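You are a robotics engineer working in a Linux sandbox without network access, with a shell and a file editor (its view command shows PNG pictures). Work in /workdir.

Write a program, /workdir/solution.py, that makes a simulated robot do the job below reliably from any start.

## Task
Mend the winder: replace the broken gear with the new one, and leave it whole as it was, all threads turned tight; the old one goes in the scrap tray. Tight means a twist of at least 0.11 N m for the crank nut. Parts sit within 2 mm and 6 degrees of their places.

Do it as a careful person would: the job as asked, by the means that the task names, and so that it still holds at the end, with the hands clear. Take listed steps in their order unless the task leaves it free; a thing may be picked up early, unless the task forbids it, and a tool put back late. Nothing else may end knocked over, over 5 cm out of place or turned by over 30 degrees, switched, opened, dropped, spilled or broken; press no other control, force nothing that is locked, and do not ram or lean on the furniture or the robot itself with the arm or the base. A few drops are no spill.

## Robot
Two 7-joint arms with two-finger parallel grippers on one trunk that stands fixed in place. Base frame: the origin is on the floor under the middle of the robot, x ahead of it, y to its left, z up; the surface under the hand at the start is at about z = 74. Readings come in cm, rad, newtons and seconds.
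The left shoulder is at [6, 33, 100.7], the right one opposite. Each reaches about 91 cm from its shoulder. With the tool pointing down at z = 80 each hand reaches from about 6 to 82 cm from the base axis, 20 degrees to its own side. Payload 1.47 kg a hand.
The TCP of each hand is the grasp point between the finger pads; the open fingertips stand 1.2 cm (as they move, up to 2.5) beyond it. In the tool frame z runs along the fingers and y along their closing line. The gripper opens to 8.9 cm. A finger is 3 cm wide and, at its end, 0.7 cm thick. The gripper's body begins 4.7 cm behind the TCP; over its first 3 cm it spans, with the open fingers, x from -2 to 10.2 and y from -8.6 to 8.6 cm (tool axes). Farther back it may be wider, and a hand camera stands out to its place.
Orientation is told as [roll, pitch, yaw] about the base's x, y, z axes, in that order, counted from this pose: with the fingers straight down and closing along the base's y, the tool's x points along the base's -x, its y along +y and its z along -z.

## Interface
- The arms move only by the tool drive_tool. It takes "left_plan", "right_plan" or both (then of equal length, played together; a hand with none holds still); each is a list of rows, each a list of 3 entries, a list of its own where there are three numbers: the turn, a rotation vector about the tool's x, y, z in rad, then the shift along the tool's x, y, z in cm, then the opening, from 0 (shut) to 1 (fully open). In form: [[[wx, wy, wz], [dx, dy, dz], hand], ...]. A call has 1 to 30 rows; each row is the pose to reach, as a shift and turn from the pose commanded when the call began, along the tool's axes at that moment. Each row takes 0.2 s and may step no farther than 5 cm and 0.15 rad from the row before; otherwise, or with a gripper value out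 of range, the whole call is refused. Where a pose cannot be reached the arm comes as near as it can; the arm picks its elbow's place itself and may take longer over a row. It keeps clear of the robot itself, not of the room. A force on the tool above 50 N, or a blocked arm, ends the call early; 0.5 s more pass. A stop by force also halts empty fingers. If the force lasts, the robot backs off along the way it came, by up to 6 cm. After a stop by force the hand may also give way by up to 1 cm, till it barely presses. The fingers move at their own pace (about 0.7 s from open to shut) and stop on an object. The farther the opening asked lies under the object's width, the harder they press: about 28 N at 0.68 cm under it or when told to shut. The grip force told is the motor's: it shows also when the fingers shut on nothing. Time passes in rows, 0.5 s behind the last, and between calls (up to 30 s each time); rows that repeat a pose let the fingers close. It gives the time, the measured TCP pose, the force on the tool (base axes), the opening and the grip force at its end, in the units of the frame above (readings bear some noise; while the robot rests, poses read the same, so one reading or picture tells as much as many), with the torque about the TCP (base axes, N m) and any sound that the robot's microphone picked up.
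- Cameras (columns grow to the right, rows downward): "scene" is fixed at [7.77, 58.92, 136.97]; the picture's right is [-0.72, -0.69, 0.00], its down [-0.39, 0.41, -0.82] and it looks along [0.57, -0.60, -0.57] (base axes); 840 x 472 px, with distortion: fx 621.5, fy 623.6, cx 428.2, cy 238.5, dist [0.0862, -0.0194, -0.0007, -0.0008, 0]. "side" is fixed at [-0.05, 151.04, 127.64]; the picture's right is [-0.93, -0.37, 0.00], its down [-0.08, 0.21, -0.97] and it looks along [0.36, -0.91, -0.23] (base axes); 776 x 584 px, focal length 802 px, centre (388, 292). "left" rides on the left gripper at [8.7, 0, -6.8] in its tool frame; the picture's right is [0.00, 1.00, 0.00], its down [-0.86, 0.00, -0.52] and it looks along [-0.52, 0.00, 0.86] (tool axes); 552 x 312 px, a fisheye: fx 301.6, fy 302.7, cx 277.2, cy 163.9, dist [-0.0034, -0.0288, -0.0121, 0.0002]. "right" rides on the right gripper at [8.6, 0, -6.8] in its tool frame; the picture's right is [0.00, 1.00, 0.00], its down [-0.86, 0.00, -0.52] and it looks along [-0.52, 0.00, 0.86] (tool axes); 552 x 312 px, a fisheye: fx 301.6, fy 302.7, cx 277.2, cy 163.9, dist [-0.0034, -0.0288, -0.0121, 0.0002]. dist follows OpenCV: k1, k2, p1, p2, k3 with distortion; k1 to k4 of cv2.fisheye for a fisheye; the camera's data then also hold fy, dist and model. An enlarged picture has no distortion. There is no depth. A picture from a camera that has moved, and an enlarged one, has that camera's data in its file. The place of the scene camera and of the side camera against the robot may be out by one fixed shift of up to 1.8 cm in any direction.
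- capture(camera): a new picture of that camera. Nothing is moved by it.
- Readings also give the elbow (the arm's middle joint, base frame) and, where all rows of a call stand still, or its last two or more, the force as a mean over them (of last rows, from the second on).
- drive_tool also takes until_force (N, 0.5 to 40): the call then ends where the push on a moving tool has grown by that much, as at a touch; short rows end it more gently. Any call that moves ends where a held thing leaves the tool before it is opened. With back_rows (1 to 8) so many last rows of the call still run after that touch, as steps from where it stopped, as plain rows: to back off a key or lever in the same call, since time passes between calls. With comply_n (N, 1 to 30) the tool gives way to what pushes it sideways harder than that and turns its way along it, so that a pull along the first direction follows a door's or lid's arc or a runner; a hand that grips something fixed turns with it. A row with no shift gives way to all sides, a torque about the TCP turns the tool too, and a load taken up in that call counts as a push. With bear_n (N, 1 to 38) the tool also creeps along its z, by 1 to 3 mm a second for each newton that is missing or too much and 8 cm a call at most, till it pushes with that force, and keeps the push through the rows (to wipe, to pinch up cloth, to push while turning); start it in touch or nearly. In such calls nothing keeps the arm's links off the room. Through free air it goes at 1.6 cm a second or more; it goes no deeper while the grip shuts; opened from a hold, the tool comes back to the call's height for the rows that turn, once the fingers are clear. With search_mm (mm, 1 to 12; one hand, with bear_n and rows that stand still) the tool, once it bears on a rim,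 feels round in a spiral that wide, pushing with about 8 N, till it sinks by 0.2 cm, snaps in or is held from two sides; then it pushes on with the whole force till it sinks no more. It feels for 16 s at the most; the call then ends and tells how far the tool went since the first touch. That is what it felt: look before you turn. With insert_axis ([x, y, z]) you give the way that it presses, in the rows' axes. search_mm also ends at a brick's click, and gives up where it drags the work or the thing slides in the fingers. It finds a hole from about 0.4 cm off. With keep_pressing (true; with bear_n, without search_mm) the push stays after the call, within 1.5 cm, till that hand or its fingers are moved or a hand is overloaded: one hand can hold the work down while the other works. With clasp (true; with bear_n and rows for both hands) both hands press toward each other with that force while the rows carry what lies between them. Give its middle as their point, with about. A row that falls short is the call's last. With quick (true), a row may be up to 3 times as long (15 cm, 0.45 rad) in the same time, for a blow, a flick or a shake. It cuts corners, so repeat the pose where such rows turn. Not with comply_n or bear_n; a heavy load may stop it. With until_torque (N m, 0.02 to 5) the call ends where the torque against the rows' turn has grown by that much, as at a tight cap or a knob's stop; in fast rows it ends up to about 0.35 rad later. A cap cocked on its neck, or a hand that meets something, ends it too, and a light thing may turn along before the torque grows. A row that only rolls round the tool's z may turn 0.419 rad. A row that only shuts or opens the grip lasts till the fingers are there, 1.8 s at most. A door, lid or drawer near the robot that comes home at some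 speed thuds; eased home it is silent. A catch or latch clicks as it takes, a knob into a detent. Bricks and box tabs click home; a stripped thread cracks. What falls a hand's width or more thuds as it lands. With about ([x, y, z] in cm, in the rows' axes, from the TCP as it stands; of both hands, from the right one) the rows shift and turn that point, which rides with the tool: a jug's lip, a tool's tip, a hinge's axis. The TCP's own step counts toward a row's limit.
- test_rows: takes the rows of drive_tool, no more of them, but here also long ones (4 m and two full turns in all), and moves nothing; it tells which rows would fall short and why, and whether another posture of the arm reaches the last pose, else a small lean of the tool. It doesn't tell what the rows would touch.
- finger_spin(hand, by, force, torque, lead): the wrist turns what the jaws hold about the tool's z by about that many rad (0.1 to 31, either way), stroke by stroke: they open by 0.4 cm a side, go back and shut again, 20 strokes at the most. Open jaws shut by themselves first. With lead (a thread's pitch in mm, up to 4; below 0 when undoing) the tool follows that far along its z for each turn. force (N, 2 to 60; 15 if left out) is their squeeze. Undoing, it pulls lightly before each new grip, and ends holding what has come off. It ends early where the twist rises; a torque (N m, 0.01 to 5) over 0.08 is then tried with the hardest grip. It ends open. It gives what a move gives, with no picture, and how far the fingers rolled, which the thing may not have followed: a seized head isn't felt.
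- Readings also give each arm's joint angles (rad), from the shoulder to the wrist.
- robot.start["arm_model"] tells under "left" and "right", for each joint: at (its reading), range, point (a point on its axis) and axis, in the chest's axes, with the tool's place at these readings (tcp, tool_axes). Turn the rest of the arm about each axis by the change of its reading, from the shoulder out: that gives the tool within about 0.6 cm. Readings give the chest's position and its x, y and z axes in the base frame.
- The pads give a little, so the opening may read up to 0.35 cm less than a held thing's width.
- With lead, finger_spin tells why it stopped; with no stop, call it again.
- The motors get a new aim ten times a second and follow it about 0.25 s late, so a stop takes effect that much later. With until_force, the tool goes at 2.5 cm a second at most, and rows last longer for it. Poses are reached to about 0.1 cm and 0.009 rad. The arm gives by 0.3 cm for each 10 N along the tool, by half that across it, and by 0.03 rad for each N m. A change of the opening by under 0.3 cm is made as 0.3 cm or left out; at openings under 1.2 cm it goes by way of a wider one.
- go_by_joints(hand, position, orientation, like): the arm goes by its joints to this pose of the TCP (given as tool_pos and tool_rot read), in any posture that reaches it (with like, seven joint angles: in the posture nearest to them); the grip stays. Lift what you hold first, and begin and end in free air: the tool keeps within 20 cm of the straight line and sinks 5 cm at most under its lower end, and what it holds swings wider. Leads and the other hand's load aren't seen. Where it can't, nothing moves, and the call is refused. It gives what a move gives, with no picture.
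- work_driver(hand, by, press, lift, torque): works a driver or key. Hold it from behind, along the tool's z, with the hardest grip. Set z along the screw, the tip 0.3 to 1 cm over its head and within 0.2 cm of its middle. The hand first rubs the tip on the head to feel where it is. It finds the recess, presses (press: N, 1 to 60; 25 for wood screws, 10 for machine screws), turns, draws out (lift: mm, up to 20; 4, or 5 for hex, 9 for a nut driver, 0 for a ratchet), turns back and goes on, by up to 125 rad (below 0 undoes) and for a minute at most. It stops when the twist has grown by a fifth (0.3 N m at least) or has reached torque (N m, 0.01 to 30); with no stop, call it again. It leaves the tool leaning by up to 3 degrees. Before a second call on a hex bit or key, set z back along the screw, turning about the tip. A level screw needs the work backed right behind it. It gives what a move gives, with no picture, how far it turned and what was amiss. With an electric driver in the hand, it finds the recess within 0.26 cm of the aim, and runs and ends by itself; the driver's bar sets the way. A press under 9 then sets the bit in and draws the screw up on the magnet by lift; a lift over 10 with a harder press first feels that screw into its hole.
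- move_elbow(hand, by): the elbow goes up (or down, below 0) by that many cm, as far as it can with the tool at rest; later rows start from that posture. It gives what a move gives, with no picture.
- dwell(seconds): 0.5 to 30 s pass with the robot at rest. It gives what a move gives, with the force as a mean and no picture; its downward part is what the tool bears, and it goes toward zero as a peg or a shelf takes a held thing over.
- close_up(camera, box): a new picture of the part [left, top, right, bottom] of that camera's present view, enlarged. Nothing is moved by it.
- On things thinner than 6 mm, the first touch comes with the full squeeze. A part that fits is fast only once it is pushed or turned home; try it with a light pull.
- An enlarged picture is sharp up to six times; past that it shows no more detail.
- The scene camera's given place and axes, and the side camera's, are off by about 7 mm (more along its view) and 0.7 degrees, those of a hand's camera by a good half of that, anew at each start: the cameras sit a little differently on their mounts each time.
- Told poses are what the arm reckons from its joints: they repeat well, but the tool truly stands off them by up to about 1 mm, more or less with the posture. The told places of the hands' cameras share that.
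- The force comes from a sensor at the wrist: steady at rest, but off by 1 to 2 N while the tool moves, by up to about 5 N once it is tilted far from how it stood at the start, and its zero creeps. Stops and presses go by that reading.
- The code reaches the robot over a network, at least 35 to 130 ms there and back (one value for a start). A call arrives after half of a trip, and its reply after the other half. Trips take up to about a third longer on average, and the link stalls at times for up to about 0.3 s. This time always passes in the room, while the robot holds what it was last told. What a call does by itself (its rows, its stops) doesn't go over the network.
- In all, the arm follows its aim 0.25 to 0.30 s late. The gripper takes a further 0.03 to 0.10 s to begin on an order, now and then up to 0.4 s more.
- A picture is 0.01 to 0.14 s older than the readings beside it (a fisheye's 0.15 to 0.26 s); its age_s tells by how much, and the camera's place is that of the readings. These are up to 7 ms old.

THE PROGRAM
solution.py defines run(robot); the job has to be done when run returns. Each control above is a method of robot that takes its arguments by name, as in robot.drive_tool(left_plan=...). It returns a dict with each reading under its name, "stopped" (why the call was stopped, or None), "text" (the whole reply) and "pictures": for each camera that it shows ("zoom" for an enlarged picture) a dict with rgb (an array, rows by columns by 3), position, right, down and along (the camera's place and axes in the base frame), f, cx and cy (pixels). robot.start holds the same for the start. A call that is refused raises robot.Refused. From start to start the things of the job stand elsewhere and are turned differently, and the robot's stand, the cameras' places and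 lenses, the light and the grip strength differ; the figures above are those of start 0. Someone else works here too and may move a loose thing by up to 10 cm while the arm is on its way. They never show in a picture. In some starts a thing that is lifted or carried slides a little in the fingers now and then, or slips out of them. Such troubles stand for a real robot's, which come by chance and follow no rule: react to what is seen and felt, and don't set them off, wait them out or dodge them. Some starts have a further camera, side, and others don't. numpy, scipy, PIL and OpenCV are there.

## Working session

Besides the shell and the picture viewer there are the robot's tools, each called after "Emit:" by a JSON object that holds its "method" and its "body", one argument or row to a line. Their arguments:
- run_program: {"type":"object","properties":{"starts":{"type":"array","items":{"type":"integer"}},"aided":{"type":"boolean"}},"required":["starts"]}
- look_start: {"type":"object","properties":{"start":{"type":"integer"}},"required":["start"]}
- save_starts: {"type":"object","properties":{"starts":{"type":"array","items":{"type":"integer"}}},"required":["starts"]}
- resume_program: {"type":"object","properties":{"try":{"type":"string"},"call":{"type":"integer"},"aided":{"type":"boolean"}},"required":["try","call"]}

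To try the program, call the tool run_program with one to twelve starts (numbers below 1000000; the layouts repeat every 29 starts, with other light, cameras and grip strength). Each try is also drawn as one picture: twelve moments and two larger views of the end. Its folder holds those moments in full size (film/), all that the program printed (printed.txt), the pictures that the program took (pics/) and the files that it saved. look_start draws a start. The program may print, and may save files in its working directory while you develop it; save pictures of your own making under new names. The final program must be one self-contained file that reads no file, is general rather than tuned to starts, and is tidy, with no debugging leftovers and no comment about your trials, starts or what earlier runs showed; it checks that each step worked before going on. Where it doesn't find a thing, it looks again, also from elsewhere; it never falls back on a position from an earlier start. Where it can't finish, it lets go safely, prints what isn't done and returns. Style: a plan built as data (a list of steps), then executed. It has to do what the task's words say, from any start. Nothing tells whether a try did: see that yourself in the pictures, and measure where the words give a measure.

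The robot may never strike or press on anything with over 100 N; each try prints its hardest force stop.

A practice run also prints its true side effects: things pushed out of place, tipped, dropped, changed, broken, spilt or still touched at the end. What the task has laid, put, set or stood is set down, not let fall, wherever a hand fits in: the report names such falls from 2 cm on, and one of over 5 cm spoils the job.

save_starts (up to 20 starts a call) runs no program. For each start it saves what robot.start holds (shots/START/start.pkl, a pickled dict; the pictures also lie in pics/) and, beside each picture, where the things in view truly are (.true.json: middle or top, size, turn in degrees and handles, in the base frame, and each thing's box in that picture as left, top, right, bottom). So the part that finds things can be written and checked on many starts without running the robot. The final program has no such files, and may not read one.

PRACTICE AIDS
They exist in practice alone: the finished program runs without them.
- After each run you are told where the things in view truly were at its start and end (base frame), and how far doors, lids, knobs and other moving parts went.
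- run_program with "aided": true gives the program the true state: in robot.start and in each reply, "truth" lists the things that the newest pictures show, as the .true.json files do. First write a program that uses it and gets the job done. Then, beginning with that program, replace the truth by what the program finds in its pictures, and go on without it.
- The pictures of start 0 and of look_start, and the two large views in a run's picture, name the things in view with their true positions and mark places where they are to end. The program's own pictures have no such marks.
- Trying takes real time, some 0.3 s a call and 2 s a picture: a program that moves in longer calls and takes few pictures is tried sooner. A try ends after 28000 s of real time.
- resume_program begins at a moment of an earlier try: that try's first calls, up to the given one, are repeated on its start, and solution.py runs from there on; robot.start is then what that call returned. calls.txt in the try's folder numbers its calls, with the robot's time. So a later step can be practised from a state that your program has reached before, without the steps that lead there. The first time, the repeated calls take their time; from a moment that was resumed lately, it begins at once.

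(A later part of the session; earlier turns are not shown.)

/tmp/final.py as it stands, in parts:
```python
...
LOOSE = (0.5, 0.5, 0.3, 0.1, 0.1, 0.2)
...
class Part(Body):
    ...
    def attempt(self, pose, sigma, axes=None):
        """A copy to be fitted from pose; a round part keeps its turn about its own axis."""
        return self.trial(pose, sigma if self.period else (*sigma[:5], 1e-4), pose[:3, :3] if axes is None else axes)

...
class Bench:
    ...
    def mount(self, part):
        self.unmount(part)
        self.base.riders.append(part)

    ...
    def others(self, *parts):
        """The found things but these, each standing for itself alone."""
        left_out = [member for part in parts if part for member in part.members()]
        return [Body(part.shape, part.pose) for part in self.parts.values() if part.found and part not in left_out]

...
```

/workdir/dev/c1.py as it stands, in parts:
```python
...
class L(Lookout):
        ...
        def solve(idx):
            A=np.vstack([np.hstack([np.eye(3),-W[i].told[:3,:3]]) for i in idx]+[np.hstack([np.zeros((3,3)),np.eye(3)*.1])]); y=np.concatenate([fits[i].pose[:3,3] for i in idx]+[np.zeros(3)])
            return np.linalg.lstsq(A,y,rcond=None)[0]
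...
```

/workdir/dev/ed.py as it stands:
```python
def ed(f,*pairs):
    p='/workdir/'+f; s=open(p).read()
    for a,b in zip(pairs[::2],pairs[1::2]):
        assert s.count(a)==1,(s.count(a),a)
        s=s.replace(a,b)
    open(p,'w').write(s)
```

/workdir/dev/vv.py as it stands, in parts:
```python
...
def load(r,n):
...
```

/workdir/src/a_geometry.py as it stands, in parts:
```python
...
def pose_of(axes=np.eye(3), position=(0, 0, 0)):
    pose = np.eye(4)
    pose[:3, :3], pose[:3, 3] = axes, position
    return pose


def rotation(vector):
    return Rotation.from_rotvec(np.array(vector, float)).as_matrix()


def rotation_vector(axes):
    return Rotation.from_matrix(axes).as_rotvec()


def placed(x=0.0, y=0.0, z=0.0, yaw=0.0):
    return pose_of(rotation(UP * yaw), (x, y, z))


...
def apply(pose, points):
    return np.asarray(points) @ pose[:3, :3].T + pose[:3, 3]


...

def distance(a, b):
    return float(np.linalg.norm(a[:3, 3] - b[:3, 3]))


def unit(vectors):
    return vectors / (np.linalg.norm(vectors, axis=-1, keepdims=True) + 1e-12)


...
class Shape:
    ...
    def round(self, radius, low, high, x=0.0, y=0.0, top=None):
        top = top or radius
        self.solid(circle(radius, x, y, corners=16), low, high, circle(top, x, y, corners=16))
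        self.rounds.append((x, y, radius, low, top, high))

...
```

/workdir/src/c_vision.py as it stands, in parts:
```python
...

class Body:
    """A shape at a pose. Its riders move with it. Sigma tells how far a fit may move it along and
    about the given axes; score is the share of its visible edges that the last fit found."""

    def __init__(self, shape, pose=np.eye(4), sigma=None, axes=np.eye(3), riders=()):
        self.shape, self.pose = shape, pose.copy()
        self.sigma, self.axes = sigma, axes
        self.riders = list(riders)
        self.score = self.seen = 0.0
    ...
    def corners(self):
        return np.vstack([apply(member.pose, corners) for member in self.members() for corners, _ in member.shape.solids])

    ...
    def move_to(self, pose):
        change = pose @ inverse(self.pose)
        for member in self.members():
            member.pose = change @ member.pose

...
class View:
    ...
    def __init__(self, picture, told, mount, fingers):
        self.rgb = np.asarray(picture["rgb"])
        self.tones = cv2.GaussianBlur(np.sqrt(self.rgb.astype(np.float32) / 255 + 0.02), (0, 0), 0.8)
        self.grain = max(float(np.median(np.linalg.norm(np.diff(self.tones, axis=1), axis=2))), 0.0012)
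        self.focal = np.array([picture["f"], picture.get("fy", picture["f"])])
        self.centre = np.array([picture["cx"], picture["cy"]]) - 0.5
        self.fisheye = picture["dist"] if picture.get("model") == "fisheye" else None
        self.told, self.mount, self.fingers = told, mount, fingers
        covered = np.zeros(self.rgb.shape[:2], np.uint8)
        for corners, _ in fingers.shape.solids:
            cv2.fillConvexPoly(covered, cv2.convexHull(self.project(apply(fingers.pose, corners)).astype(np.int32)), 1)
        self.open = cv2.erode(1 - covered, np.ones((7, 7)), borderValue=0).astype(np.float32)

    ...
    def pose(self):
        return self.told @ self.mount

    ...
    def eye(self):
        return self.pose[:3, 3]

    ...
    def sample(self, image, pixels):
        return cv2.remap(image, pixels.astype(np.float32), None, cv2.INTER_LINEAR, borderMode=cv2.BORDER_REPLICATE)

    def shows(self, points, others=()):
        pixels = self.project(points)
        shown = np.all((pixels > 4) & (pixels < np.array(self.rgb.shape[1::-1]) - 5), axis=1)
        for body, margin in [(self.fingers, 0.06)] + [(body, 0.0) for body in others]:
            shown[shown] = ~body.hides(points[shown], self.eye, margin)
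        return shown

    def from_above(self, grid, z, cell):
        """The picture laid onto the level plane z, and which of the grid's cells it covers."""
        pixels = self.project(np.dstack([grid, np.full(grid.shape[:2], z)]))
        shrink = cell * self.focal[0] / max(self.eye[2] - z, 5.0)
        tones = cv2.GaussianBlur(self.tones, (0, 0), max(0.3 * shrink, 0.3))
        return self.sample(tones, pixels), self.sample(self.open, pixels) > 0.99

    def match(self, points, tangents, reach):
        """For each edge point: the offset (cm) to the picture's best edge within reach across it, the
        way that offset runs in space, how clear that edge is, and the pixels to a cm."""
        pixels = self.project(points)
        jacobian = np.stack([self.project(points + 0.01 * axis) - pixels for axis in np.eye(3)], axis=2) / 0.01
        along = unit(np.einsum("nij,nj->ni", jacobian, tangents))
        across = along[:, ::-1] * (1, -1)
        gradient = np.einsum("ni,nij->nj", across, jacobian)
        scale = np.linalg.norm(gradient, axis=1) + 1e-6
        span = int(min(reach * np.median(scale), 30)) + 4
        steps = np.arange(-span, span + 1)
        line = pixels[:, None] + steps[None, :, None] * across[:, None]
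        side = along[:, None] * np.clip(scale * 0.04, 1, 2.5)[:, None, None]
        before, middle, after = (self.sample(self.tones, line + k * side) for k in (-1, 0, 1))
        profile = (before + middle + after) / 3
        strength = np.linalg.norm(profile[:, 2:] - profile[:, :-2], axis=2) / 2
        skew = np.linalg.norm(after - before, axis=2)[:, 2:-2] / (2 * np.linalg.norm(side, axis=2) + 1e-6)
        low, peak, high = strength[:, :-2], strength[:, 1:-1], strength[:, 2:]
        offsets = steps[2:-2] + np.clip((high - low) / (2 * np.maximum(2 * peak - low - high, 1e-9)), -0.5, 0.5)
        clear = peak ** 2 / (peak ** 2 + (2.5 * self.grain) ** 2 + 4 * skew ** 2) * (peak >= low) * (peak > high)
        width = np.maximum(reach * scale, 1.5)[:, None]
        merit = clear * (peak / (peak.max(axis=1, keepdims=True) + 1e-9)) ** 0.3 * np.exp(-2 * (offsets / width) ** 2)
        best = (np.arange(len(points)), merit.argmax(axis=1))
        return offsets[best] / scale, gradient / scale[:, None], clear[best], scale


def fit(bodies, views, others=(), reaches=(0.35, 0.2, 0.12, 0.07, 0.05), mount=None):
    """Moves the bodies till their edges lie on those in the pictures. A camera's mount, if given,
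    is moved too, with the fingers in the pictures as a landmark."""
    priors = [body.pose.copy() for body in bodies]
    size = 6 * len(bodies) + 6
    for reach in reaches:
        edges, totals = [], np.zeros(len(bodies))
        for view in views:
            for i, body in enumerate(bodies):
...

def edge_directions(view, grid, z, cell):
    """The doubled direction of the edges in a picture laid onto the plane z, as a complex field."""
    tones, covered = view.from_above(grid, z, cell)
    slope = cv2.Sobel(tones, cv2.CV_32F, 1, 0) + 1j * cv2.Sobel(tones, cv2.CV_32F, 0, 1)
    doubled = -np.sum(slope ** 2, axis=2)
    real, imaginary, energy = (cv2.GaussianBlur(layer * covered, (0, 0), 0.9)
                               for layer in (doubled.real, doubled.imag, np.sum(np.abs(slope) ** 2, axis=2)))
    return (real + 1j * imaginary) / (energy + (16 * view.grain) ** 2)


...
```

```bash
cd /workdir; python - <<'E'
exec(open('/workdir/dev/ed.py').read())
ed('src/c_vision.py',
'''        self.tones = cv2.GaussianBlur(np.sqrt(self.rgb.astype(np.float32) / 255 + 0.02), (0, 0), 0.8)
        self.grain = max(float(np.median(np.linalg.norm(np.diff(self.tones, axis=1), axis=2))), 0.0012)
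''','''        tones = np.sqrt(self.rgb.astype(np.float32) / 255 + 0.02)
        self.blurred = functools.cache(lambda stride: cv2.GaussianBlur(tones, (0, 0), 0.8 * stride))
        self.grain = max(float(np.median(np.linalg.norm(np.diff(self.blurred(1), axis=1), axis=2))), 0.0012)
''',
'''        tones = cv2.GaussianBlur(self.tones, (0, 0), max(0.3 * shrink, 0.3))
        return self.sample(tones, pixels), self.sample(self.open, pixels) > 0.99''','''        return self.sample(self.blurred(round(math.hypot(1, 0.38 * shrink), 1)), pixels), self.sample(self.open, pixels) > 0.99''',
'''        span = int(min(reach * np.median(scale), 30)) + 4
        steps = np.arange(-span, span + 1)
        line = pixels[:, None] + steps[None, :, None] * across[:, None]
        side = along[:, None] * np.clip(scale * 0.04, 1, 2.5)[:, None, None]
        before, middle, after = (self.sample(self.tones, line + k * side) for k in (-1, 0, 1))
''','''        stride = max(1, int(reach * np.median(scale) / STRIDE))
        scale = scale / stride
        span = int(reach * np.median(scale)) + 4
        steps = np.arange(-span, span + 1)
        line = pixels[:, None] + stride * steps[None, :, None] * across[:, None]
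        side = along[:, None] * np.clip(scale * 0.04, 1, 2.5)[:, None, None]
        before, middle, after = (self.sample(self.blurred(stride), line + k * stride * side) for k in (-1, 0, 1))
''','''gradient / scale[:, None], clear[best], scale''','''unit(gradient), clear[best], scale''',
'''class Body:''','''STRIDE = 3.0


class Body:''')
s=open('/workdir/src/c_vision.py').read()
a=s.index('def fit('); b=s.index('def edge_directions')
s=s[:a]+'''def fit(body, views, others=(), reach=0.35, mount=None):
    """Moves the body till its edges lie on those in the pictures, looking for them within a shrinking
    reach (cm). A camera's mount, if given, is moved too."""
    prior, axes = body.pose.copy(), np.kron(np.eye(2), body.axes)
    stiffness = np.diag(np.array([*body.sigma, *MOUNT_SIGMA], float) ** -2)
    stiffness[:6, :6] = axes @ stiffness[:6, :6] @ axes.T
    for reach in np.geomspace(reach, 0.05, 1 + math.ceil(2 * math.log(reach / 0.05))):
        edges, total = [], 0
        for view in views:
            points, tangents = body.edges(view.eye)
            shown, total = view.shows(points, others), total + len(points)
            if shown.sum() > 2:
                edges.append((view, apply(inverse(body.pose), points[shown]), tangents[shown] @ body.pose[:3, :3]))
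        for _ in range(3):
            gone = np.concatenate([twist(body.pose, prior), np.zeros(6) if mount is None else twist(mount, np.eye(4))])
            normal, pull, hits = stiffness.copy(), -stiffness @ gone, []
            for view, points, tangents in edges:
                points = apply(body.pose, points)
                offset, way, clear, scale = view.match(points, tangents @ body.pose[:3, :3].T, reach)
                width = np.maximum(reach, 1.5 / scale)
                weight = clear * np.maximum(1 - (offset / width) ** 2, 0) ** 2 / width ** 2
                camera = -view.pose[:3, :3] * (view.mount is mount)
                rows = np.hstack([way, np.cross(points - body.pose[:3, 3], way),
                                  way @ camera, np.cross(points - view.eye, way) @ camera])
                normal += rows.T @ (rows * weight[:, None])
                pull += rows.T @ (offset * weight)
                hits.extend(clear * (np.abs(offset) < np.maximum(0.04, 1.2 / scale)))
            step = np.linalg.solve(normal, pull)
            body.move_to(pose_of(rotation(step[3:6]) @ body.pose[:3, :3], body.pose[:3, 3] + step[:3]))
            body.score, body.seen = sum(hits) / max(len(hits), 0.4 * total, 1), len(hits)
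            if mount is not None:
                mount[:] = mount @ pose_of(rotation(step[9:]), step[6:9])
    return body


'''+s[b:]
s=s.replace("STRIDE = 3.0\n","STRIDE = 3.0\nMOUNT_SIGMA = (0.2, 0.2, 0.2, 0.002, 0.002, 0.002)\n")
open('/workdir/src/c_vision.py','w').write(s)
ed('src/a_geometry.py','''def distance(a, b):''','''def twist(pose, origin):
    """The shift and the turn that lead from origin to pose."""
    return np.concatenate([(pose - origin)[:3, 3], rotation_vector(pose[:3, :3] @ origin[:3, :3].T)])


def distance(a, b):''')
E
cat > dev/b1.py <<'E'
exec(open('/workdir/dev/vv.py').read().split("if __name__")[0])
cases=[('19',11,'winder'),('19',17,'winder'),('19',8,'scrap tray'),('19',10,'new gear'),('19',13,'cone'),('19',16,'nut'),('19',19,'crank'),('20.2',26,'guard')]
for r,n,nm in cases[int(sys.argv[1])::2]:
    v=load(r,n); b=v.bench; p=b.parts[nm]; O=b.others(p); STRIDE=100
    ref=fit(p.attempt(p.pose,LOOSE),[v],O); out=f'{nm:10s} {ref.score:.2f}'
    R=np.linalg.norm((p.corners()-p.middle()),axis=1).max()
    for S,reach in ((100,.35),(100,1.0),(3,.35),(3,.6),(3,1.0),(5,1.0),(3,1.6)):
        STRIDE=S; rng=np.random.default_rng(0); res=[]; t=time.time()
        for e in (.3,.7):
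            ok=0
            for k in range(10):
                m=p.middle(); T=placed(*m)@pose_of(rotation(unit(rng.normal(size=3))*min(e/R,.4)),unit(rng.normal(size=3))*e)@placed(*-m)@ref.pose
                ok+=fit(p.attempt(T,LOOSE),[v],O,reach).score>ref.score-.07
            res.append(ok)
        out+=f' | S{S} r{reach} {res} {(time.time()-t)/20:.2f}s'
    print(out,flush=True)
E
export OMP_NUM_THREADS=1; (python dev/b1.py 0 > /tmp/o1 2>&1 &) ; python dev/b1.py 1 > /tmp/o2 2>&1; sleep 10; cat /tmp/o1 /tmp/o2
```

```text
winder     0.72 | S100 r0.35 [np.int64(10), np.int64(1)] 0.17s | S100 r1.0 [np.int64(10), np.int64(9)] 0.27s | S3 r0.35 [np.int64(10), np.int64(1)] 0.18s | S3 r0.6 [np.int64(10), np.int64(6)] 0.22s | S3 r1.0 [np.int64(10), np.int64(9)] 0.25s | S5 r1.0 [np.int64(10), np.int64(9)] 0.25s | S3 r1.6 [np.int64(10), np.int64(10)] 0.28s
scrap tray 0.69 | S100 r0.35 [np.int64(4), np.int64(0)] 0.04s | S100 r1.0 [np.int64(10), np.int64(10)] 0.06s | S3 r0.35 [np.int64(1), np.int64(0)] 0.04s | S3 r0.6 [np.int64(0), np.int64(1)] 0.04s | S3 r1.0 [np.int64(2), np.int64(2)] 0.05s | S5 r1.0 [np.int64(7), np.int64(5)] 0.05s | S3 r1.6 [np.int64(0), np.int64(1)] 0.06s
cone       0.76 | S100 r0.35 [np.int64(9), np.int64(1)] 0.05s | S100 r1.0 [np.int64(10), np.int64(10)] 0.09s | S3 r0.35 [np.int64(9), np.int64(0)] 0.04s | S3 r0.6 [np.int64(10), np.int64(9)] 0.05s | S3 r1.0 [np.int64(10), np.int64(10)] 0.06s | S5 r1.0 [np.int64(10), np.int64(10)] 0.07s | S3 r1.6 [np.int64(10), np.int64(10)] 0.08s
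crank      0.90 | S100 r0.35 [np.int64(8), np.int64(0)] 0.06s | S100 r1.0 [np.int64(9), np.int64(5)] 0.10s | S3 r0.35 [np.int64(6), np.int64(0)] 0.05s | S3 r0.6 [np.int64(7), np.int64(2)] 0.06s | S3 r1.0 [np.int64(9), np.int64(5)] 0.07s | S5 r1.0 [np.int64(5), np.int64(4)] 0.06s | S3 r1.6 [np.int64(10), np.int64(4)] 0.08s
winder     0.72 | S100 r0.35 [np.int64(9), np.int64(2)] 0.15s | S100 r1.0 [np.int64(10), np.int64(10)] 0.25s | S3 r0.35 [np.int64(6), np.int64(1)] 0.15s | S3 r0.6 [np.int64(10), np.int64(6)] 0.17s | S3 r1.0 [np.int64(10), np.int64(10)] 0.20s | S5 r1.0 [np.int64(10), np.int64(10)] 0.21s | S3 r1.6 [np.int64(10), np.int64(10)] 0.24s
new gear   0.86 | S100 r0.35 [np.int64(10), np.int64(0)] 0.08s | S100 r1.0 [np.int64(9), np.int64(2)] 0.15s | S3 r0.35 [np.int64(9), np.int64(0)] 0.07s | S3 r0.6 [np.int64(10), np.int64(1)] 0.09s | S3 r1.0 [np.int64(7), np.int64(3)] 0.11s | S5 r1.0 [np.int64(10), np.int64(3)] 0.11s | S3 r1.6 [np.int64(7), np.int64(5)] 0.13s
nut        0.84 | S100 r0.35 [np.int64(9), np.int64(0)] 0.04s | S100 r1.0 [np.int64(10), np.int64(9)] 0.08s | S3 r0.35 [np.int64(7), np.int64(0)] 0.04s | S3 r0.6 [np.int64(8), np.int64(0)] 0.05s | S3 r1.0 [np.int64(8), np.int64(3)] 0.06s | S5 r1.0 [np.int64(10), np.int64(6)] 0.05s | S3 r1.6 [np.int64(8), np.int64(5)] 0.07s
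guard      0.63 | S100 r0.35 [np.int64(10), np.int64(3)] 0.05s | S100 r1.0 [np.int64(10), np.int64(10)] 0.08s | S3 r0.35 [np.int64(9), np.int64(3)] 0.05s | S3 r0.6 [np.int64(10), np.int64(7)] 0.06s | S3 r1.0 [np.int64(10), np.int64(6)] 0.07s | S5 r1.0 [np.int64(10), np.int64(10)] 0.07s | S3 r1.6 [np.int64(10), np.int64(6)] 0.08s
```

```bash
cd /workdir; ls; wc -l src/*.py dev/*.py; cat dev/build.sh; cat src/a_geometry.py
```

```text
dev
pics
runs
shots
solution.py
src
start0
   182 src/a_geometry.py
   171 src/b_parts.py
   222 src/c_vision.py
   220 src/d_hand.py
   134 src/e_bench.py
   494 src/f_job.py
    16 dev/b1.py
    38 dev/c1.py
    15 dev/d1.py
     7 dev/d2.py
   123 dev/debug.py
     9 dev/e1.py
    16 dev/e10.py
    21 dev/e11.py
    28 dev/e2.py
    21 dev/e3.py
    10 dev/e4.py
    20 dev/e5.py
    28 dev/e6.py
    24 dev/e7.py
    37 dev/e8.py
    19 dev/e9.py
     6 dev/ed.py
     7 dev/f1.py
     9 dev/g1.py
    23 dev/lay.py
    66 dev/lib0.py
    14 dev/m1.py
    11 dev/m2.py
    19 dev/m3.py
    13 dev/m4.py
    19 dev/m5.py
    12 dev/m6.py
    15 dev/mont.py
    11 dev/resume.py
     8 dev/sheet.py
    76 dev/vis.py
    25 dev/vv.py
    36 dev/x1.py
  2225 total
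#!/bin/bash
cd /workdir
cat src/[a-z]_*.py > /tmp/final.py
if [ "$1" = final ]; then cp /tmp/final.py solution.py; else cat /tmp/final.py dev/debug.py $1 > solution.py; fi
python -c "import ast;ast.parse(open('solution.py').read())"; wc -l /tmp/final.py
import collections
import functools
import math

import cv2
import numpy as np
from numpy.linalg import inv as inverse
from scipy import fft
from scipy.spatial import ConvexHull
from scipy.spatial.transform import Rotation

TURN = 2 * math.pi
UP = np.array([0.0, 0.0, 1.0])


# ------------------------------------------------------------------ poses (4 x 4, cm)

def pose_of(axes=np.eye(3), position=(0, 0, 0)):
    pose = np.eye(4)
    pose[:3, :3], pose[:3, 3] = axes, position
    return pose


def rotation(vector):
    return Rotation.from_rotvec(np.array(vector, float)).as_matrix()


def rotation_vector(axes):
    return Rotation.from_matrix(axes).as_rotvec()


def placed(x=0.0, y=0.0, z=0.0, yaw=0.0):
    return pose_of(rotation(UP * yaw), (x, y, z))


def raised(pose, height):
    return placed(z=height) @ pose


def apply(pose, points):
    return np.asarray(points) @ pose[:3, :3].T + pose[:3, 3]


def wrapped(angle, period=TURN):
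    return (angle + period / 2) % period - period / 2


def yaw_of(pose):
    return math.atan2(pose[1, 0] - pose[0, 1], pose[0, 0] + pose[1, 1])


def tilt_of(pose):
    return math.acos(np.clip(pose[2, 2], -1, 1))


def levelled(pose):
    return placed(*pose[:3, 3], yaw_of(pose))


def twist(pose, origin):
    """The shift and the turn that lead from origin to pose."""
    return np.concatenate([(pose - origin)[:3, 3], rotation_vector(pose[:3, :3] @ origin[:3, :3].T)])


def distance(a, b):
    return float(np.linalg.norm(a[:3, 3] - b[:3, 3]))


def unit(vectors):
    return vectors / (np.linalg.norm(vectors, axis=-1, keepdims=True) + 1e-12)


# ------------------------------------------------------------------ shapes

def circle(radius, x=0.0, y=0.0, start=0.0, end=TURN, corners=32):
    angles = np.linspace(start, end, corners, endpoint=end - start < TURN)
    return np.column_stack([x + radius * np.cos(angles), y + radius * np.sin(angles)])


def rectangle(x0, x1, half_width, radius=0.0):
    x0, x1, y = x0 + radius, x1 - radius, half_width - radius
    centres = [(x1, y), (x0, y), (x0, -y), (x1, -y)]
    if not radius:
        return np.array(centres)
    return np.vstack([circle(radius, *centre, i * TURN / 4, (i + 1) * TURN / 4, 6)
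                      for i, centre in enumerate(centres)])


def square(side):
    return rectangle(-side / 2, side / 2, side / 2)


def toothed(count, flank, phase=0.0):
    """The outline of a wheel; flank lists (radius, half thickness) from a tooth's root to its tip."""
    tooth = np.array([(r, -w) for r, w in flank] + list(flank[::-1]))
    return np.vstack([tooth @ rotation(UP * (phase + i * TURN / count))[:2, :2].T
                      for i in range(count)])


def at_height(outline, z):
    return np.column_stack([outline, np.full(len(outline), z)])


class Shape:
    """A thing's edges, which pictures show, and its convex solids, which hide and obstruct."""

    def __init__(self, spacing, cell=0.1):
        self.spacing, self.cell = spacing, cell
        self.lines = []
        self.skylines = []
        self.rounds = []
        self.solids = []

    def line(self, corners):
        legs = np.diff(corners, axis=0)
        marks = np.concatenate([[0], np.cumsum(np.linalg.norm(legs, axis=1))])
        count = max(3, round(marks[-1] / self.spacing))
        along = (np.arange(count) + 0.5) * marks[-1] / count
        leg = np.searchsorted(marks, along) - 1
        tangents = unit(legs[leg])
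        return corners[leg] + tangents * (along - marks[leg])[:, None], tangents

    def rim(self, outline, *heights):
        for z in heights:
            self.lines.append(self.line(at_height(np.vstack([outline, outline[:1]]), z)))

    def skyline(self, outline, z):
        """An upper edge that shows only on the far side, against what lies behind it."""
        self.skylines.append(self.line(at_height(np.vstack([outline, outline[:1]]), z)))

    def solid(self, outline, low, high, top=None):
        corners = np.vstack([at_height(outline, low), at_height(outline if top is None else top, high)])
        self.solids.append((corners, np.unique(ConvexHull(corners).equations.round(5), axis=0)))

    def block(self, outline, low, high):
        self.solid(outline, low, high)
        self.rim(outline, low, high)
        if len(outline) == 4:
            self.lines += [self.line(np.array([[*xy, low], [*xy, high]])) for xy in outline]

    def round(self, radius, low, high, x=0.0, y=0.0, top=None):
        top = top or radius
        self.solid(circle(radius, x, y, corners=16), low, high, circle(top, x, y, corners=16))
        self.rounds.append((x, y, radius, low, top, high))

    def edges(self, eye):
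        """Points on the edges and on the round parts' outlines as seen from eye, with their tangents."""
        lines = list(self.lines)
        for points, tangents in self.skylines:
            far = np.sum(np.cross(tangents, UP) * (eye - points), axis=1) < 0
            lines.append((points[far], tangents[far]))
        for x, y, radius, low, top, high in self.rounds:
            towards = math.atan2(eye[1] - y, eye[0] - x)
            ratio = (radius + (top - radius) * (eye[2] - low) / (high - low)) / math.hypot(eye[0] - x, eye[1] - y, 1e-6)
            if abs(ratio) < 0.9:
                for angle in (towards - math.acos(ratio), towards + math.acos(ratio)):
                    c, s = math.cos(angle), math.sin(angle)
                    lines.append(self.line(np.array([[x + radius * c, y + radius * s, low],
                                                     [x + top * c, y + top * s, high]])))
        return np.vstack([p for p, _ in lines]), np.vstack([t for _, t in lines])

    def hides(self, points, eye, margin):
        """Which points lie behind or inside a solid grown by margin (all in the shape's own frame)."""
        hidden = np.zeros(len(points), bool)
        for _, planes in self.solids:
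            start = points @ planes[:, :3].T + planes[:, 3] - margin
            slope = (eye - points) @ planes[:, :3].T
            crossing = -start / np.where(np.abs(slope) < 1e-9, 1e-9, slope)
            enter = np.where(slope < 0, crossing, 0).max(axis=1)
            leave = np.where(slope < 0, 1, crossing).min(axis=1)
            hidden |= np.maximum(enter, 0) < np.minimum(leave, 1)
        return hidden

    def cloud(self):
        """Points spread over the solids, to test them against obstacles."""
        points = []
        for corners, planes in self.solids:
            ticks = [np.linspace(a, b, 1 + math.ceil((b - a) / 1.2)) for a, b in zip(corners.min(0), corners.max(0))]
            lattice = np.stack(np.meshgrid(*ticks), axis=-1).reshape(-1, 3)
            points += [corners, lattice[np.all(lattice @ planes[:, :3].T + planes[:, 3] < 1e-3, axis=1)]]
        return np.vstack(points)
```

```bash
cd /workdir; cat src/b_parts.py; cat src/c_vision.py
```

```text
# ------------------------------------------------------------------ the parts, each with its foot at z = 0

PINS = [(3.8, 3.8), (3.8, -3.8), (-11.38, 3.3), (-11.38, -3.3)]
IDLER_X, PINION_X = -6.04, -9.58
FINGER_OUTLINE = [[(1.5, 0.69, -1.5), (1.5, 0.69, -0.4)], [(1.4, 0.3, -0.08), (1.4, 0.62, -0.08)],
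                  [(1.0, 0.0, -0.1), (-1.0, 0.0, -0.1)], [(-1.45, 0.0, -0.6), (-1.45, 0.0, -3.6)],
                  [(1.1, 0.85, -1.5), (1.1, 1.15, -1.5)], [(1.1, 1.27, -1.9), (1.1, 1.27, -3.6)]]


def base_shape():
    shape = Shape(0.2, 0.4)
    shape.solid(rectangle(-13.75, 5.4, 5.4, 1.2), 0, 1.65)
    shape.rim(rectangle(-13.75, 5.4, 5.4, 1.2), 1.65)
    for x, y in PINS:
        shape.solid(circle(0.5, x, y, corners=8), 1.8, 3.05)
        shape.solid(circle(0.3, x, y, corners=8), 3.05, 3.75)
        shape.rim(circle(0.5, x, y), 3.05)
        shape.rim(circle(0.2, x, y), 3.75)
    shape.rim(circle(0.9), 1.86)
    shape.solid(circle(0.39, corners=12), 1.9, 5.3)
    shape.rim(circle(0.4), 5.3)
    shape.round(0.3, 5.3, 6.4)
    shape.rim(circle(0.2), 6.5)
    shape.rim(circle(0.38, IDLER_X), 2.9)
    shape.rim(circle(0.37, PINION_X), 5.15)
    shape.solid(rectangle(-15.0, -14.5, 0.2), 3.0, 9.0)
    shape.solid(rectangle(-15.0, -14.5, 0.8), 9.0, 10.6)
    return shape


def blurred_gear_shape():
    shape = Shape(0.3, 0.4)
    shape.round(4.05, 0, 1.0)
    shape.rim(circle(4.05), 0)
    shape.skyline(circle(4.0), 1.0)
    shape.round(1.0, 1.0, 3.2)
    return shape


def gear_shape():
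    shape = Shape(0.13, 0.065)
    shape.rim(toothed(32, [(3.68, 0.21), (4.0, 0.15), (4.24, 0.06)]), 1.0)
    shape.solid(circle(3.7), 0, 1.0)
    shape.round(1.09, 1.0, 1.88)
    shape.rim(circle(1.09), 1.88)
    shape.block(square(1.4), 1.9, 3.26)
    shape.rim(circle(0.43), 3.28)
    return shape


def idler_shape():
    shape = Shape(0.13)
    shape.rim(toothed(16, [(1.68, 0.21), (2.0, 0.15), (2.24, 0.06)], TURN / 32), 1.0)
    shape.solid(circle(1.7), 0, 1.0)
    return shape


def pinion_shape():
    shape = Shape(0.1)
    shape.rim(toothed(12, [(1.18, 0.21), (1.5, 0.15), (1.74, 0.06)]), 1.0)
    shape.solid(circle(1.2), 0, 1.0)
    shape.round(1.09, 1.0, 1.88)
    shape.rim(circle(1.09), 1.88)
    shape.block(square(1.4), 1.9, 3.26)
    shape.rim(circle(0.43), 3.28)
    return shape


def guard_shape():
    shape = Shape(0.2, 0.25)
    outline = rectangle(-12.38, 4.8, 4.8, 1.0)
    shape.solid(outline, 0, 0.3)
    shape.rim(outline, 0)
    shape.skyline(outline, 0.3)
    shape.solid(rectangle(-5.29, -4.29, 2.0), 0.3, 1.8)
    shape.rim(rectangle(-5.29, -4.29, 2.0), 1.75)
    for x, y in PINS:
        shape.rim(circle(0.4, x, y), 0.3)
    for x in (0, PINION_X):
        shape.rim(circle(1.2, x), 0.3)
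    return shape


def crank_shape():
    shape = Shape(0.1)
    neck = math.asin(0.9 / 1.4)
    outline = np.vstack([circle(1.4, 0, 0, neck, TURN - neck), circle(0.9, 3.9, 0, -TURN / 4, TURN / 4, 12)])
    shape.rim(outline, 0.07, 1.14)
    shape.rim(square(1.46), 1.15)
    shape.round(1.4, 0.06, 1.14)
    shape.solid(np.vstack([[(0, -0.9), (0, 0.9)], circle(0.9, 3.9, 0, -TURN / 4, TURN / 4, 7)]), 0, 1.14)
    shape.round(0.75, 1.6, 3.7, 3.9)
    shape.solid(circle(0.5, 3.9, corners=8), 1.2, 4.2)
    return shape


def nut_shape():
    shape = Shape(0.06, 0.07)
    shape.round(1.08, 0.38, 1.3)
    shape.solid(circle(0.7, corners=12), 0, 1.4)
    shape.rim(circle(1.08), 0.38)
    shape.rim(circle(1.03), 1.4)
    shape.rim(circle(0.33), 1.4)
    return shape


def cone_shape():
    shape = Shape(0.18, 0.14)
    shape.round(2.1, 0, 1.7)
    shape.rim(circle(2.1), 0)
    shape.solid(circle(3.6, corners=24), 1.7, 1.9)
    shape.rim(circle(3.61, corners=48), 1.68)
    shape.skyline(circle(3.61, corners=48), 1.9)
    shape.round(2.1, 1.9, 9.1, top=1.5)
    shape.rim(circle(2.1), 1.9)
    shape.rim(circle(1.5), 9.1)
    shape.solid(circle(1.5, corners=16), 9.1, 9.5, circle(1.2, corners=16))
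    shape.rim(circle(1.2), 9.5)
    return shape


def tray_shape():
    shape = Shape(0.3, 0.25)
    shape.skyline(rectangle(-5.8, 5.8, 5.6, 1.0), 1.9)
    shape.rim(rectangle(-5.5, 5.5, 5.3, 0.8), 1.95)
    shape.rim(rectangle(-5.75, 5.75, 5.55, 1.0), 0.1)
    shape.solid(rectangle(-5.75, 5.75, 5.55, 1.0), 0, 0.4)
    for side in (-1, 1):
        shape.solid(rectangle(-0.1, 0.1, 5.3) + (side * 5.65, 0), 0, 1.9)
        shape.solid(rectangle(-5.5, 5.5, 0.1) + (0, side * 5.45), 0, 1.9)
    return shape


def board_shape():
    shape = Shape(0.8, 0.7)
    shape.solid(rectangle(-33, 33, 12), 0, 0.8)
    shape.rim(rectangle(-33, 33, 12), 0)
    shape.skyline(rectangle(-33, 33, 12), 0.8)
    return shape


def tip_length(opening):
    """How far the fingertips stand beyond the TCP."""
    return float(np.interp(opening, [0, 1.2, 2.2, 4, 6, 7.5, 8.9], [2.41, 2.5, 2.52, 2.41, 2.13, 1.75, 1.24]))


@functools.lru_cache
def finger_shape(opening):
    """Both fingers in the tool's frame, with the outline that the hand's camera sees of them."""
    shape, tip = Shape(0.08), tip_length(opening)
    for side in (-1, 1):
        origin, mirror = np.array([0, side * opening / 2, tip]), (1, side, 1)
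        for half_width, inner, outer, back, front in [(1.5, 0, 0.72, -5.0, 0), (1.2, 0.6, 1.3, -6.0, -1.4),
                                                      (1.4, 0.6, 2.2, -8.0, -3.9)]:
            outline = rectangle(-half_width, half_width, (outer - inner) / 2) + (0, origin[1] + side * (inner + outer) / 2)
            shape.solid(outline, tip + back, tip + front)
        for ends in FINGER_OUTLINE:
            shape.lines.append(shape.line(origin + np.array(ends) * mirror))
    return shape


def palm_shape():
    """The gripper's body, the wrist and the camera, in the tool's frame."""
    shape = Shape(1.0)
    shape.solid(rectangle(-2.2, 2.2, 8.6), -7.7, -4.7)
    shape.solid(rectangle(-4.5, 4.5, 8.6), -12.0, -7.7)
    shape.solid(rectangle(-5.0, 5.0, 5.0), -28.0, -12.0)
    shape.solid(rectangle(6.0, 11.5, 2.5), -11.0, -4.7)
    return shape


# ------------------------------------------------------------------ pictures, fitting and searching

STRIDE = 3.0
MOUNT_SIGMA = (0.2, 0.2, 0.2, 0.002, 0.002, 0.002)


class Body:
    """A shape at a pose. Its riders move with it. Sigma tells how far a fit may move it along and
    about the given axes; score is the share of its visible edges that the last fit found."""

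    def __init__(self, shape, pose=np.eye(4), sigma=None, axes=np.eye(3), riders=()):
        self.shape, self.pose = shape, pose.copy()
        self.sigma, self.axes = sigma, axes
        self.riders = list(riders)
        self.score = self.seen = 0.0

    def members(self):
        return [self, *self.riders]

    def corners(self):
        return np.vstack([apply(member.pose, corners) for member in self.members() for corners, _ in member.shape.solids])

    def middle(self):
        corners = self.corners()
        return (corners.min(axis=0) + corners.max(axis=0)) / 2

    def move_to(self, pose):
        change = pose @ inverse(self.pose)
        for member in self.members():
            member.pose = change @ member.pose

    def trial(self, pose, sigma=None, axes=np.eye(3)):
        """A copy of it at another pose."""
        copy = Body(self.shape, self.pose, sigma, axes, [Body(rider.shape, rider.pose) for rider in self.riders])
        copy.move_to(pose)
        return copy

    def hides(self, points, eye, margin=-0.02):
        hidden = np.zeros(len(points), bool)
        for member in self.members():
            into = inverse(member.pose)
            hidden[~hidden] = member.shape.hides(apply(into, points[~hidden]), apply(into, eye), margin)
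        return hidden

    def edges(self, eye):
        """The edge points that it does not hide from eye itself, and their tangents."""
        points, tangents = [], []
        for member in self.members():
            own_points, own_tangents = member.shape.edges(apply(inverse(member.pose), eye))
            points.append(apply(member.pose, own_points))
            tangents.append(own_tangents @ member.pose[:3, :3].T)
        points, tangents = np.vstack(points), np.vstack(tangents)
        shown = ~self.hides(points, eye)
        return points[shown], tangents[shown]


class View:
    """One picture of a hand's camera. The mount is the camera's true place within its told one."""

    def __init__(self, picture, told, mount, fingers):
        self.rgb = np.asarray(picture["rgb"])
        tones = np.sqrt(self.rgb.astype(np.float32) / 255 + 0.02)
        self.blurred = functools.cache(lambda stride: cv2.GaussianBlur(tones, (0, 0), 0.8 * stride))
        self.grain = max(float(np.median(np.linalg.norm(np.diff(self.blurred(1), axis=1), axis=2))), 0.0012)
        self.focal = np.array([picture["f"], picture.get("fy", picture["f"])])
        self.centre = np.array([picture["cx"], picture["cy"]]) - 0.5
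        self.fisheye = picture["dist"] if picture.get("model") == "fisheye" else None
        self.told, self.mount, self.fingers = told, mount, fingers
        covered = np.zeros(self.rgb.shape[:2], np.uint8)
        for corners, _ in fingers.shape.solids:
            cv2.fillConvexPoly(covered, cv2.convexHull(self.project(apply(fingers.pose, corners)).astype(np.int32)), 1)
        self.open = cv2.erode(1 - covered, np.ones((7, 7)), borderValue=0).astype(np.float32)

    @property
    def pose(self):
        return self.told @ self.mount

    @property
    def eye(self):
        return self.pose[:3, 3]

    def project(self, points):
        local = apply(inverse(self.pose), points)
        if self.fisheye is None:
            plane = np.clip(local[..., :2] / np.maximum(local[..., 2:], 1e-3), -8, 8)
        else:
            radius = np.linalg.norm(local[..., :2], axis=-1, keepdims=True) + 1e-9
            angle = np.minimum(np.arctan2(radius, local[..., 2:]), 1.35)
            bend = 1 + sum(k * angle ** (2 * i + 2) for i, k in enumerate(self.fisheye))
            plane = local[..., :2] / radius * angle * bend
        return plane * self.focal + self.centre

    def sample(self, image, pixels):
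        return cv2.remap(image, pixels.astype(np.float32), None, cv2.INTER_LINEAR, borderMode=cv2.BORDER_REPLICATE)

    def shows(self, points, others=()):
        pixels = self.project(points)
        shown = np.all((pixels > 4) & (pixels < np.array(self.rgb.shape[1::-1]) - 5), axis=1)
        for body, margin in [(self.fingers, 0.06)] + [(body, 0.0) for body in others]:
            shown[shown] = ~body.hides(points[shown], self.eye, margin)
        return shown

    def from_above(self, grid, z, cell):
        """The picture laid onto the level plane z, and which of the grid's cells it covers."""
        pixels = self.project(np.dstack([grid, np.full(grid.shape[:2], z)]))
        shrink = cell * self.focal[0] / max(self.eye[2] - z, 5.0)
        return self.sample(self.blurred(round(math.hypot(1, 0.38 * shrink), 1)), pixels), self.sample(self.open, pixels) > 0.99

    def match(self, points, tangents, reach):
        """For each edge point: the offset (cm) to the picture's best edge within reach across it, the
        way that offset runs in space, how clear that edge is, and the pixels to a cm."""
        pixels = self.project(points)
        jacobian = np.stack([self.project(points + 0.01 * axis) - pixels for axis in np.eye(3)], axis=2) / 0.01
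        along = unit(np.einsum("nij,nj->ni", jacobian, tangents))
        across = along[:, ::-1] * (1, -1)
        gradient = np.einsum("ni,nij->nj", across, jacobian)
        scale = np.linalg.norm(gradient, axis=1) + 1e-6
        stride = max(1, int(reach * np.median(scale) / STRIDE))
        scale = scale / stride
        span = int(reach * np.median(scale)) + 4
        steps = np.arange(-span, span + 1)
        line = pixels[:, None] + stride * steps[None, :, None] * across[:, None]
        side = along[:, None] * np.clip(scale * 0.04, 1, 2.5)[:, None, None]
        before, middle, after = (self.sample(self.blurred(stride), line + k * stride * side) for k in (-1, 0, 1))
        profile = (before + middle + after) / 3
        strength = np.linalg.norm(profile[:, 2:] - profile[:, :-2], axis=2) / 2
        skew = np.linalg.norm(after - before, axis=2)[:, 2:-2] / (2 * np.linalg.norm(side, axis=2) + 1e-6)
        low, peak, high = strength[:, :-2], strength[:, 1:-1], strength[:, 2:]
        offsets = steps[2:-2] + np.clip((high - low) / (2 * np.maximum(2 * peak - low - high, 1e-9)), -0.5, 0.5)
        clear = peak ** 2 / (peak ** 2 + (2.5 * self.grain) ** 2 + 4 * skew ** 2) * (peak >= low) * (peak > high)
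        width = np.maximum(reach * scale, 1.5)[:, None]
        merit = clear * (peak / (peak.max(axis=1, keepdims=True) + 1e-9)) ** 0.3 * np.exp(-2 * (offsets / width) ** 2)
        best = (np.arange(len(points)), merit.argmax(axis=1))
        return offsets[best] / scale, unit(gradient), clear[best], scale


def fit(body, views, others=(), reach=0.35, mount=None):
    """Moves the body till its edges lie on those in the pictures, looking for them within a shrinking
    reach (cm). A camera's mount, if given, is moved too."""
    prior, axes = body.pose.copy(), np.kron(np.eye(2), body.axes)
    stiffness = np.diag(np.array([*body.sigma, *MOUNT_SIGMA], float) ** -2)
    stiffness[:6, :6] = axes @ stiffness[:6, :6] @ axes.T
    for reach in np.geomspace(reach, 0.05, 1 + math.ceil(2 * math.log(reach / 0.05))):
        edges, total = [], 0
        for view in views:
            points, tangents = body.edges(view.eye)
            shown, total = view.shows(points, others), total + len(points)
            if shown.sum() > 2:
                edges.append((view, apply(inverse(body.pose), points[shown]), tangents[shown] @ body.pose[:3, :3]))
        for _ in range(3):
            gone = np.concatenate([twist(body.pose, prior), np.zeros(6) if mount is None else twist(mount, np.eye(4))])
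            normal, pull, hits = stiffness.copy(), -stiffness @ gone, []
            for view, points, tangents in edges:
                points = apply(body.pose, points)
                offset, way, clear, scale = view.match(points, tangents @ body.pose[:3, :3].T, reach)
                width = np.maximum(reach, 1.5 / scale)
                weight = clear * np.maximum(1 - (offset / width) ** 2, 0) ** 2 / width ** 2
                camera = -view.pose[:3, :3] * (view.mount is mount)
                rows = np.hstack([way, np.cross(points - body.pose[:3, 3], way),
                                  way @ camera, np.cross(points - view.eye, way) @ camera])
                normal += rows.T @ (rows * weight[:, None])
                pull += rows.T @ (offset * weight)
                hits.extend(clear * (np.abs(offset) < np.maximum(0.04, 1.2 / scale)))
            step = np.linalg.solve(normal, pull)
            body.move_to(pose_of(rotation(step[3:6]) @ body.pose[:3, :3], body.pose[:3, 3] + step[:3]))
            body.score, body.seen = sum(hits) / max(len(hits), 0.4 * total, 1), len(hits)
            if mount is not None:
                mount[:] = mount @ pose_of(rotation(step[9:]), step[6:9])
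    return body


def edge_directions(view, grid, z, cell):
    """The doubled direction of the edges in a picture laid onto the plane z, as a complex field."""
    tones, covered = view.from_above(grid, z, cell)
    slope = cv2.Sobel(tones, cv2.CV_32F, 1, 0) + 1j * cv2.Sobel(tones, cv2.CV_32F, 0, 1)
    doubled = -np.sum(slope ** 2, axis=2)
    real, imaginary, energy = (cv2.GaussianBlur(layer * covered, (0, 0), 0.9)
                               for layer in (doubled.real, doubled.imag, np.sum(np.abs(slope) ** 2, axis=2)))
    return (real + 1j * imaginary) / (energy + (16 * view.grain) ** 2)


def search(body, views, span, period=TURN, count=4, allowed=None):
    """The poses at which the body's edges best match the pictures, when it is shifted level by up to
    span and turned about the vertical within period; each with its merit, the best first."""
    middle, cell = body.middle(), body.shape.cell
    radius = np.linalg.norm((body.corners() - middle)[:, :2], axis=1).max()
    size = fft.next_fast_len(int(2 * (span + radius + 1) / cell))
    ticks = (np.arange(size) - size // 2) * cell
    grid = np.dstack(np.meshgrid(ticks + middle[0], ticks + middle[1]))
    yaws = np.arange(0, period, 1.6 * cell / radius) if period else [0.0]
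    turns = [placed(*middle) @ placed(yaw=yaw) @ placed(*-middle) for yaw in yaws]
    fields, merits = {}, []
    for turn in turns:
        turned, spectrum, votes = body.trial(turn @ body.pose), 0, 0
        for view in views:
            points, tangents = turned.edges(view.eye)
            levels = np.round((points[:, 2] - middle[2]) / 2)
            heights = middle[2] + 2 * levels
            here, ahead = (view.eye + (p - view.eye) * ((heights - view.eye[2]) / (p[:, 2] - view.eye[2]))[:, None]
                           for p in (points, points + 0.01 * tangents))
            direction = np.exp(2j * np.arctan2((ahead - here)[:, 1], (ahead - here)[:, 0]))
            column, row = np.round((here - middle)[:, :2] / cell).astype(int).T % size
            for level in np.unique(levels):
                if (view, level) not in fields:
                    fields[view, level] = fft.fft2(edge_directions(view, grid, middle[2] + 2 * level, cell))
                template, chosen = np.zeros((size, size), np.complex64), levels == level
                template[row[chosen], column[chosen]] = direction[chosen]
                spectrum = spectrum + fields[view, level] * np.conj(fft.fft2(template))
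                votes += np.count_nonzero(template)
        merits.append(fft.ifft2(spectrum).real / votes)
    merits = np.array(merits) * (np.abs(grid - middle[:2]).max(axis=2) <= span)
    if allowed:
        merits *= allowed(grid)
    found = []
    for _ in range(count):
        k, row, column = np.unravel_index(merits.argmax(), merits.shape)
        found.append((float(merits[k, row, column]), placed(ticks[column], ticks[row]) @ turns[k] @ body.pose))
        alike = np.abs(wrapped(np.array(yaws) - yaws[k], period or TURN)) < 0.15
        merits[np.ix_(alike, np.abs(ticks - ticks[row]) < 5 * cell, np.abs(ticks - ticks[column]) < 5 * cell)] = 0
    return found
```

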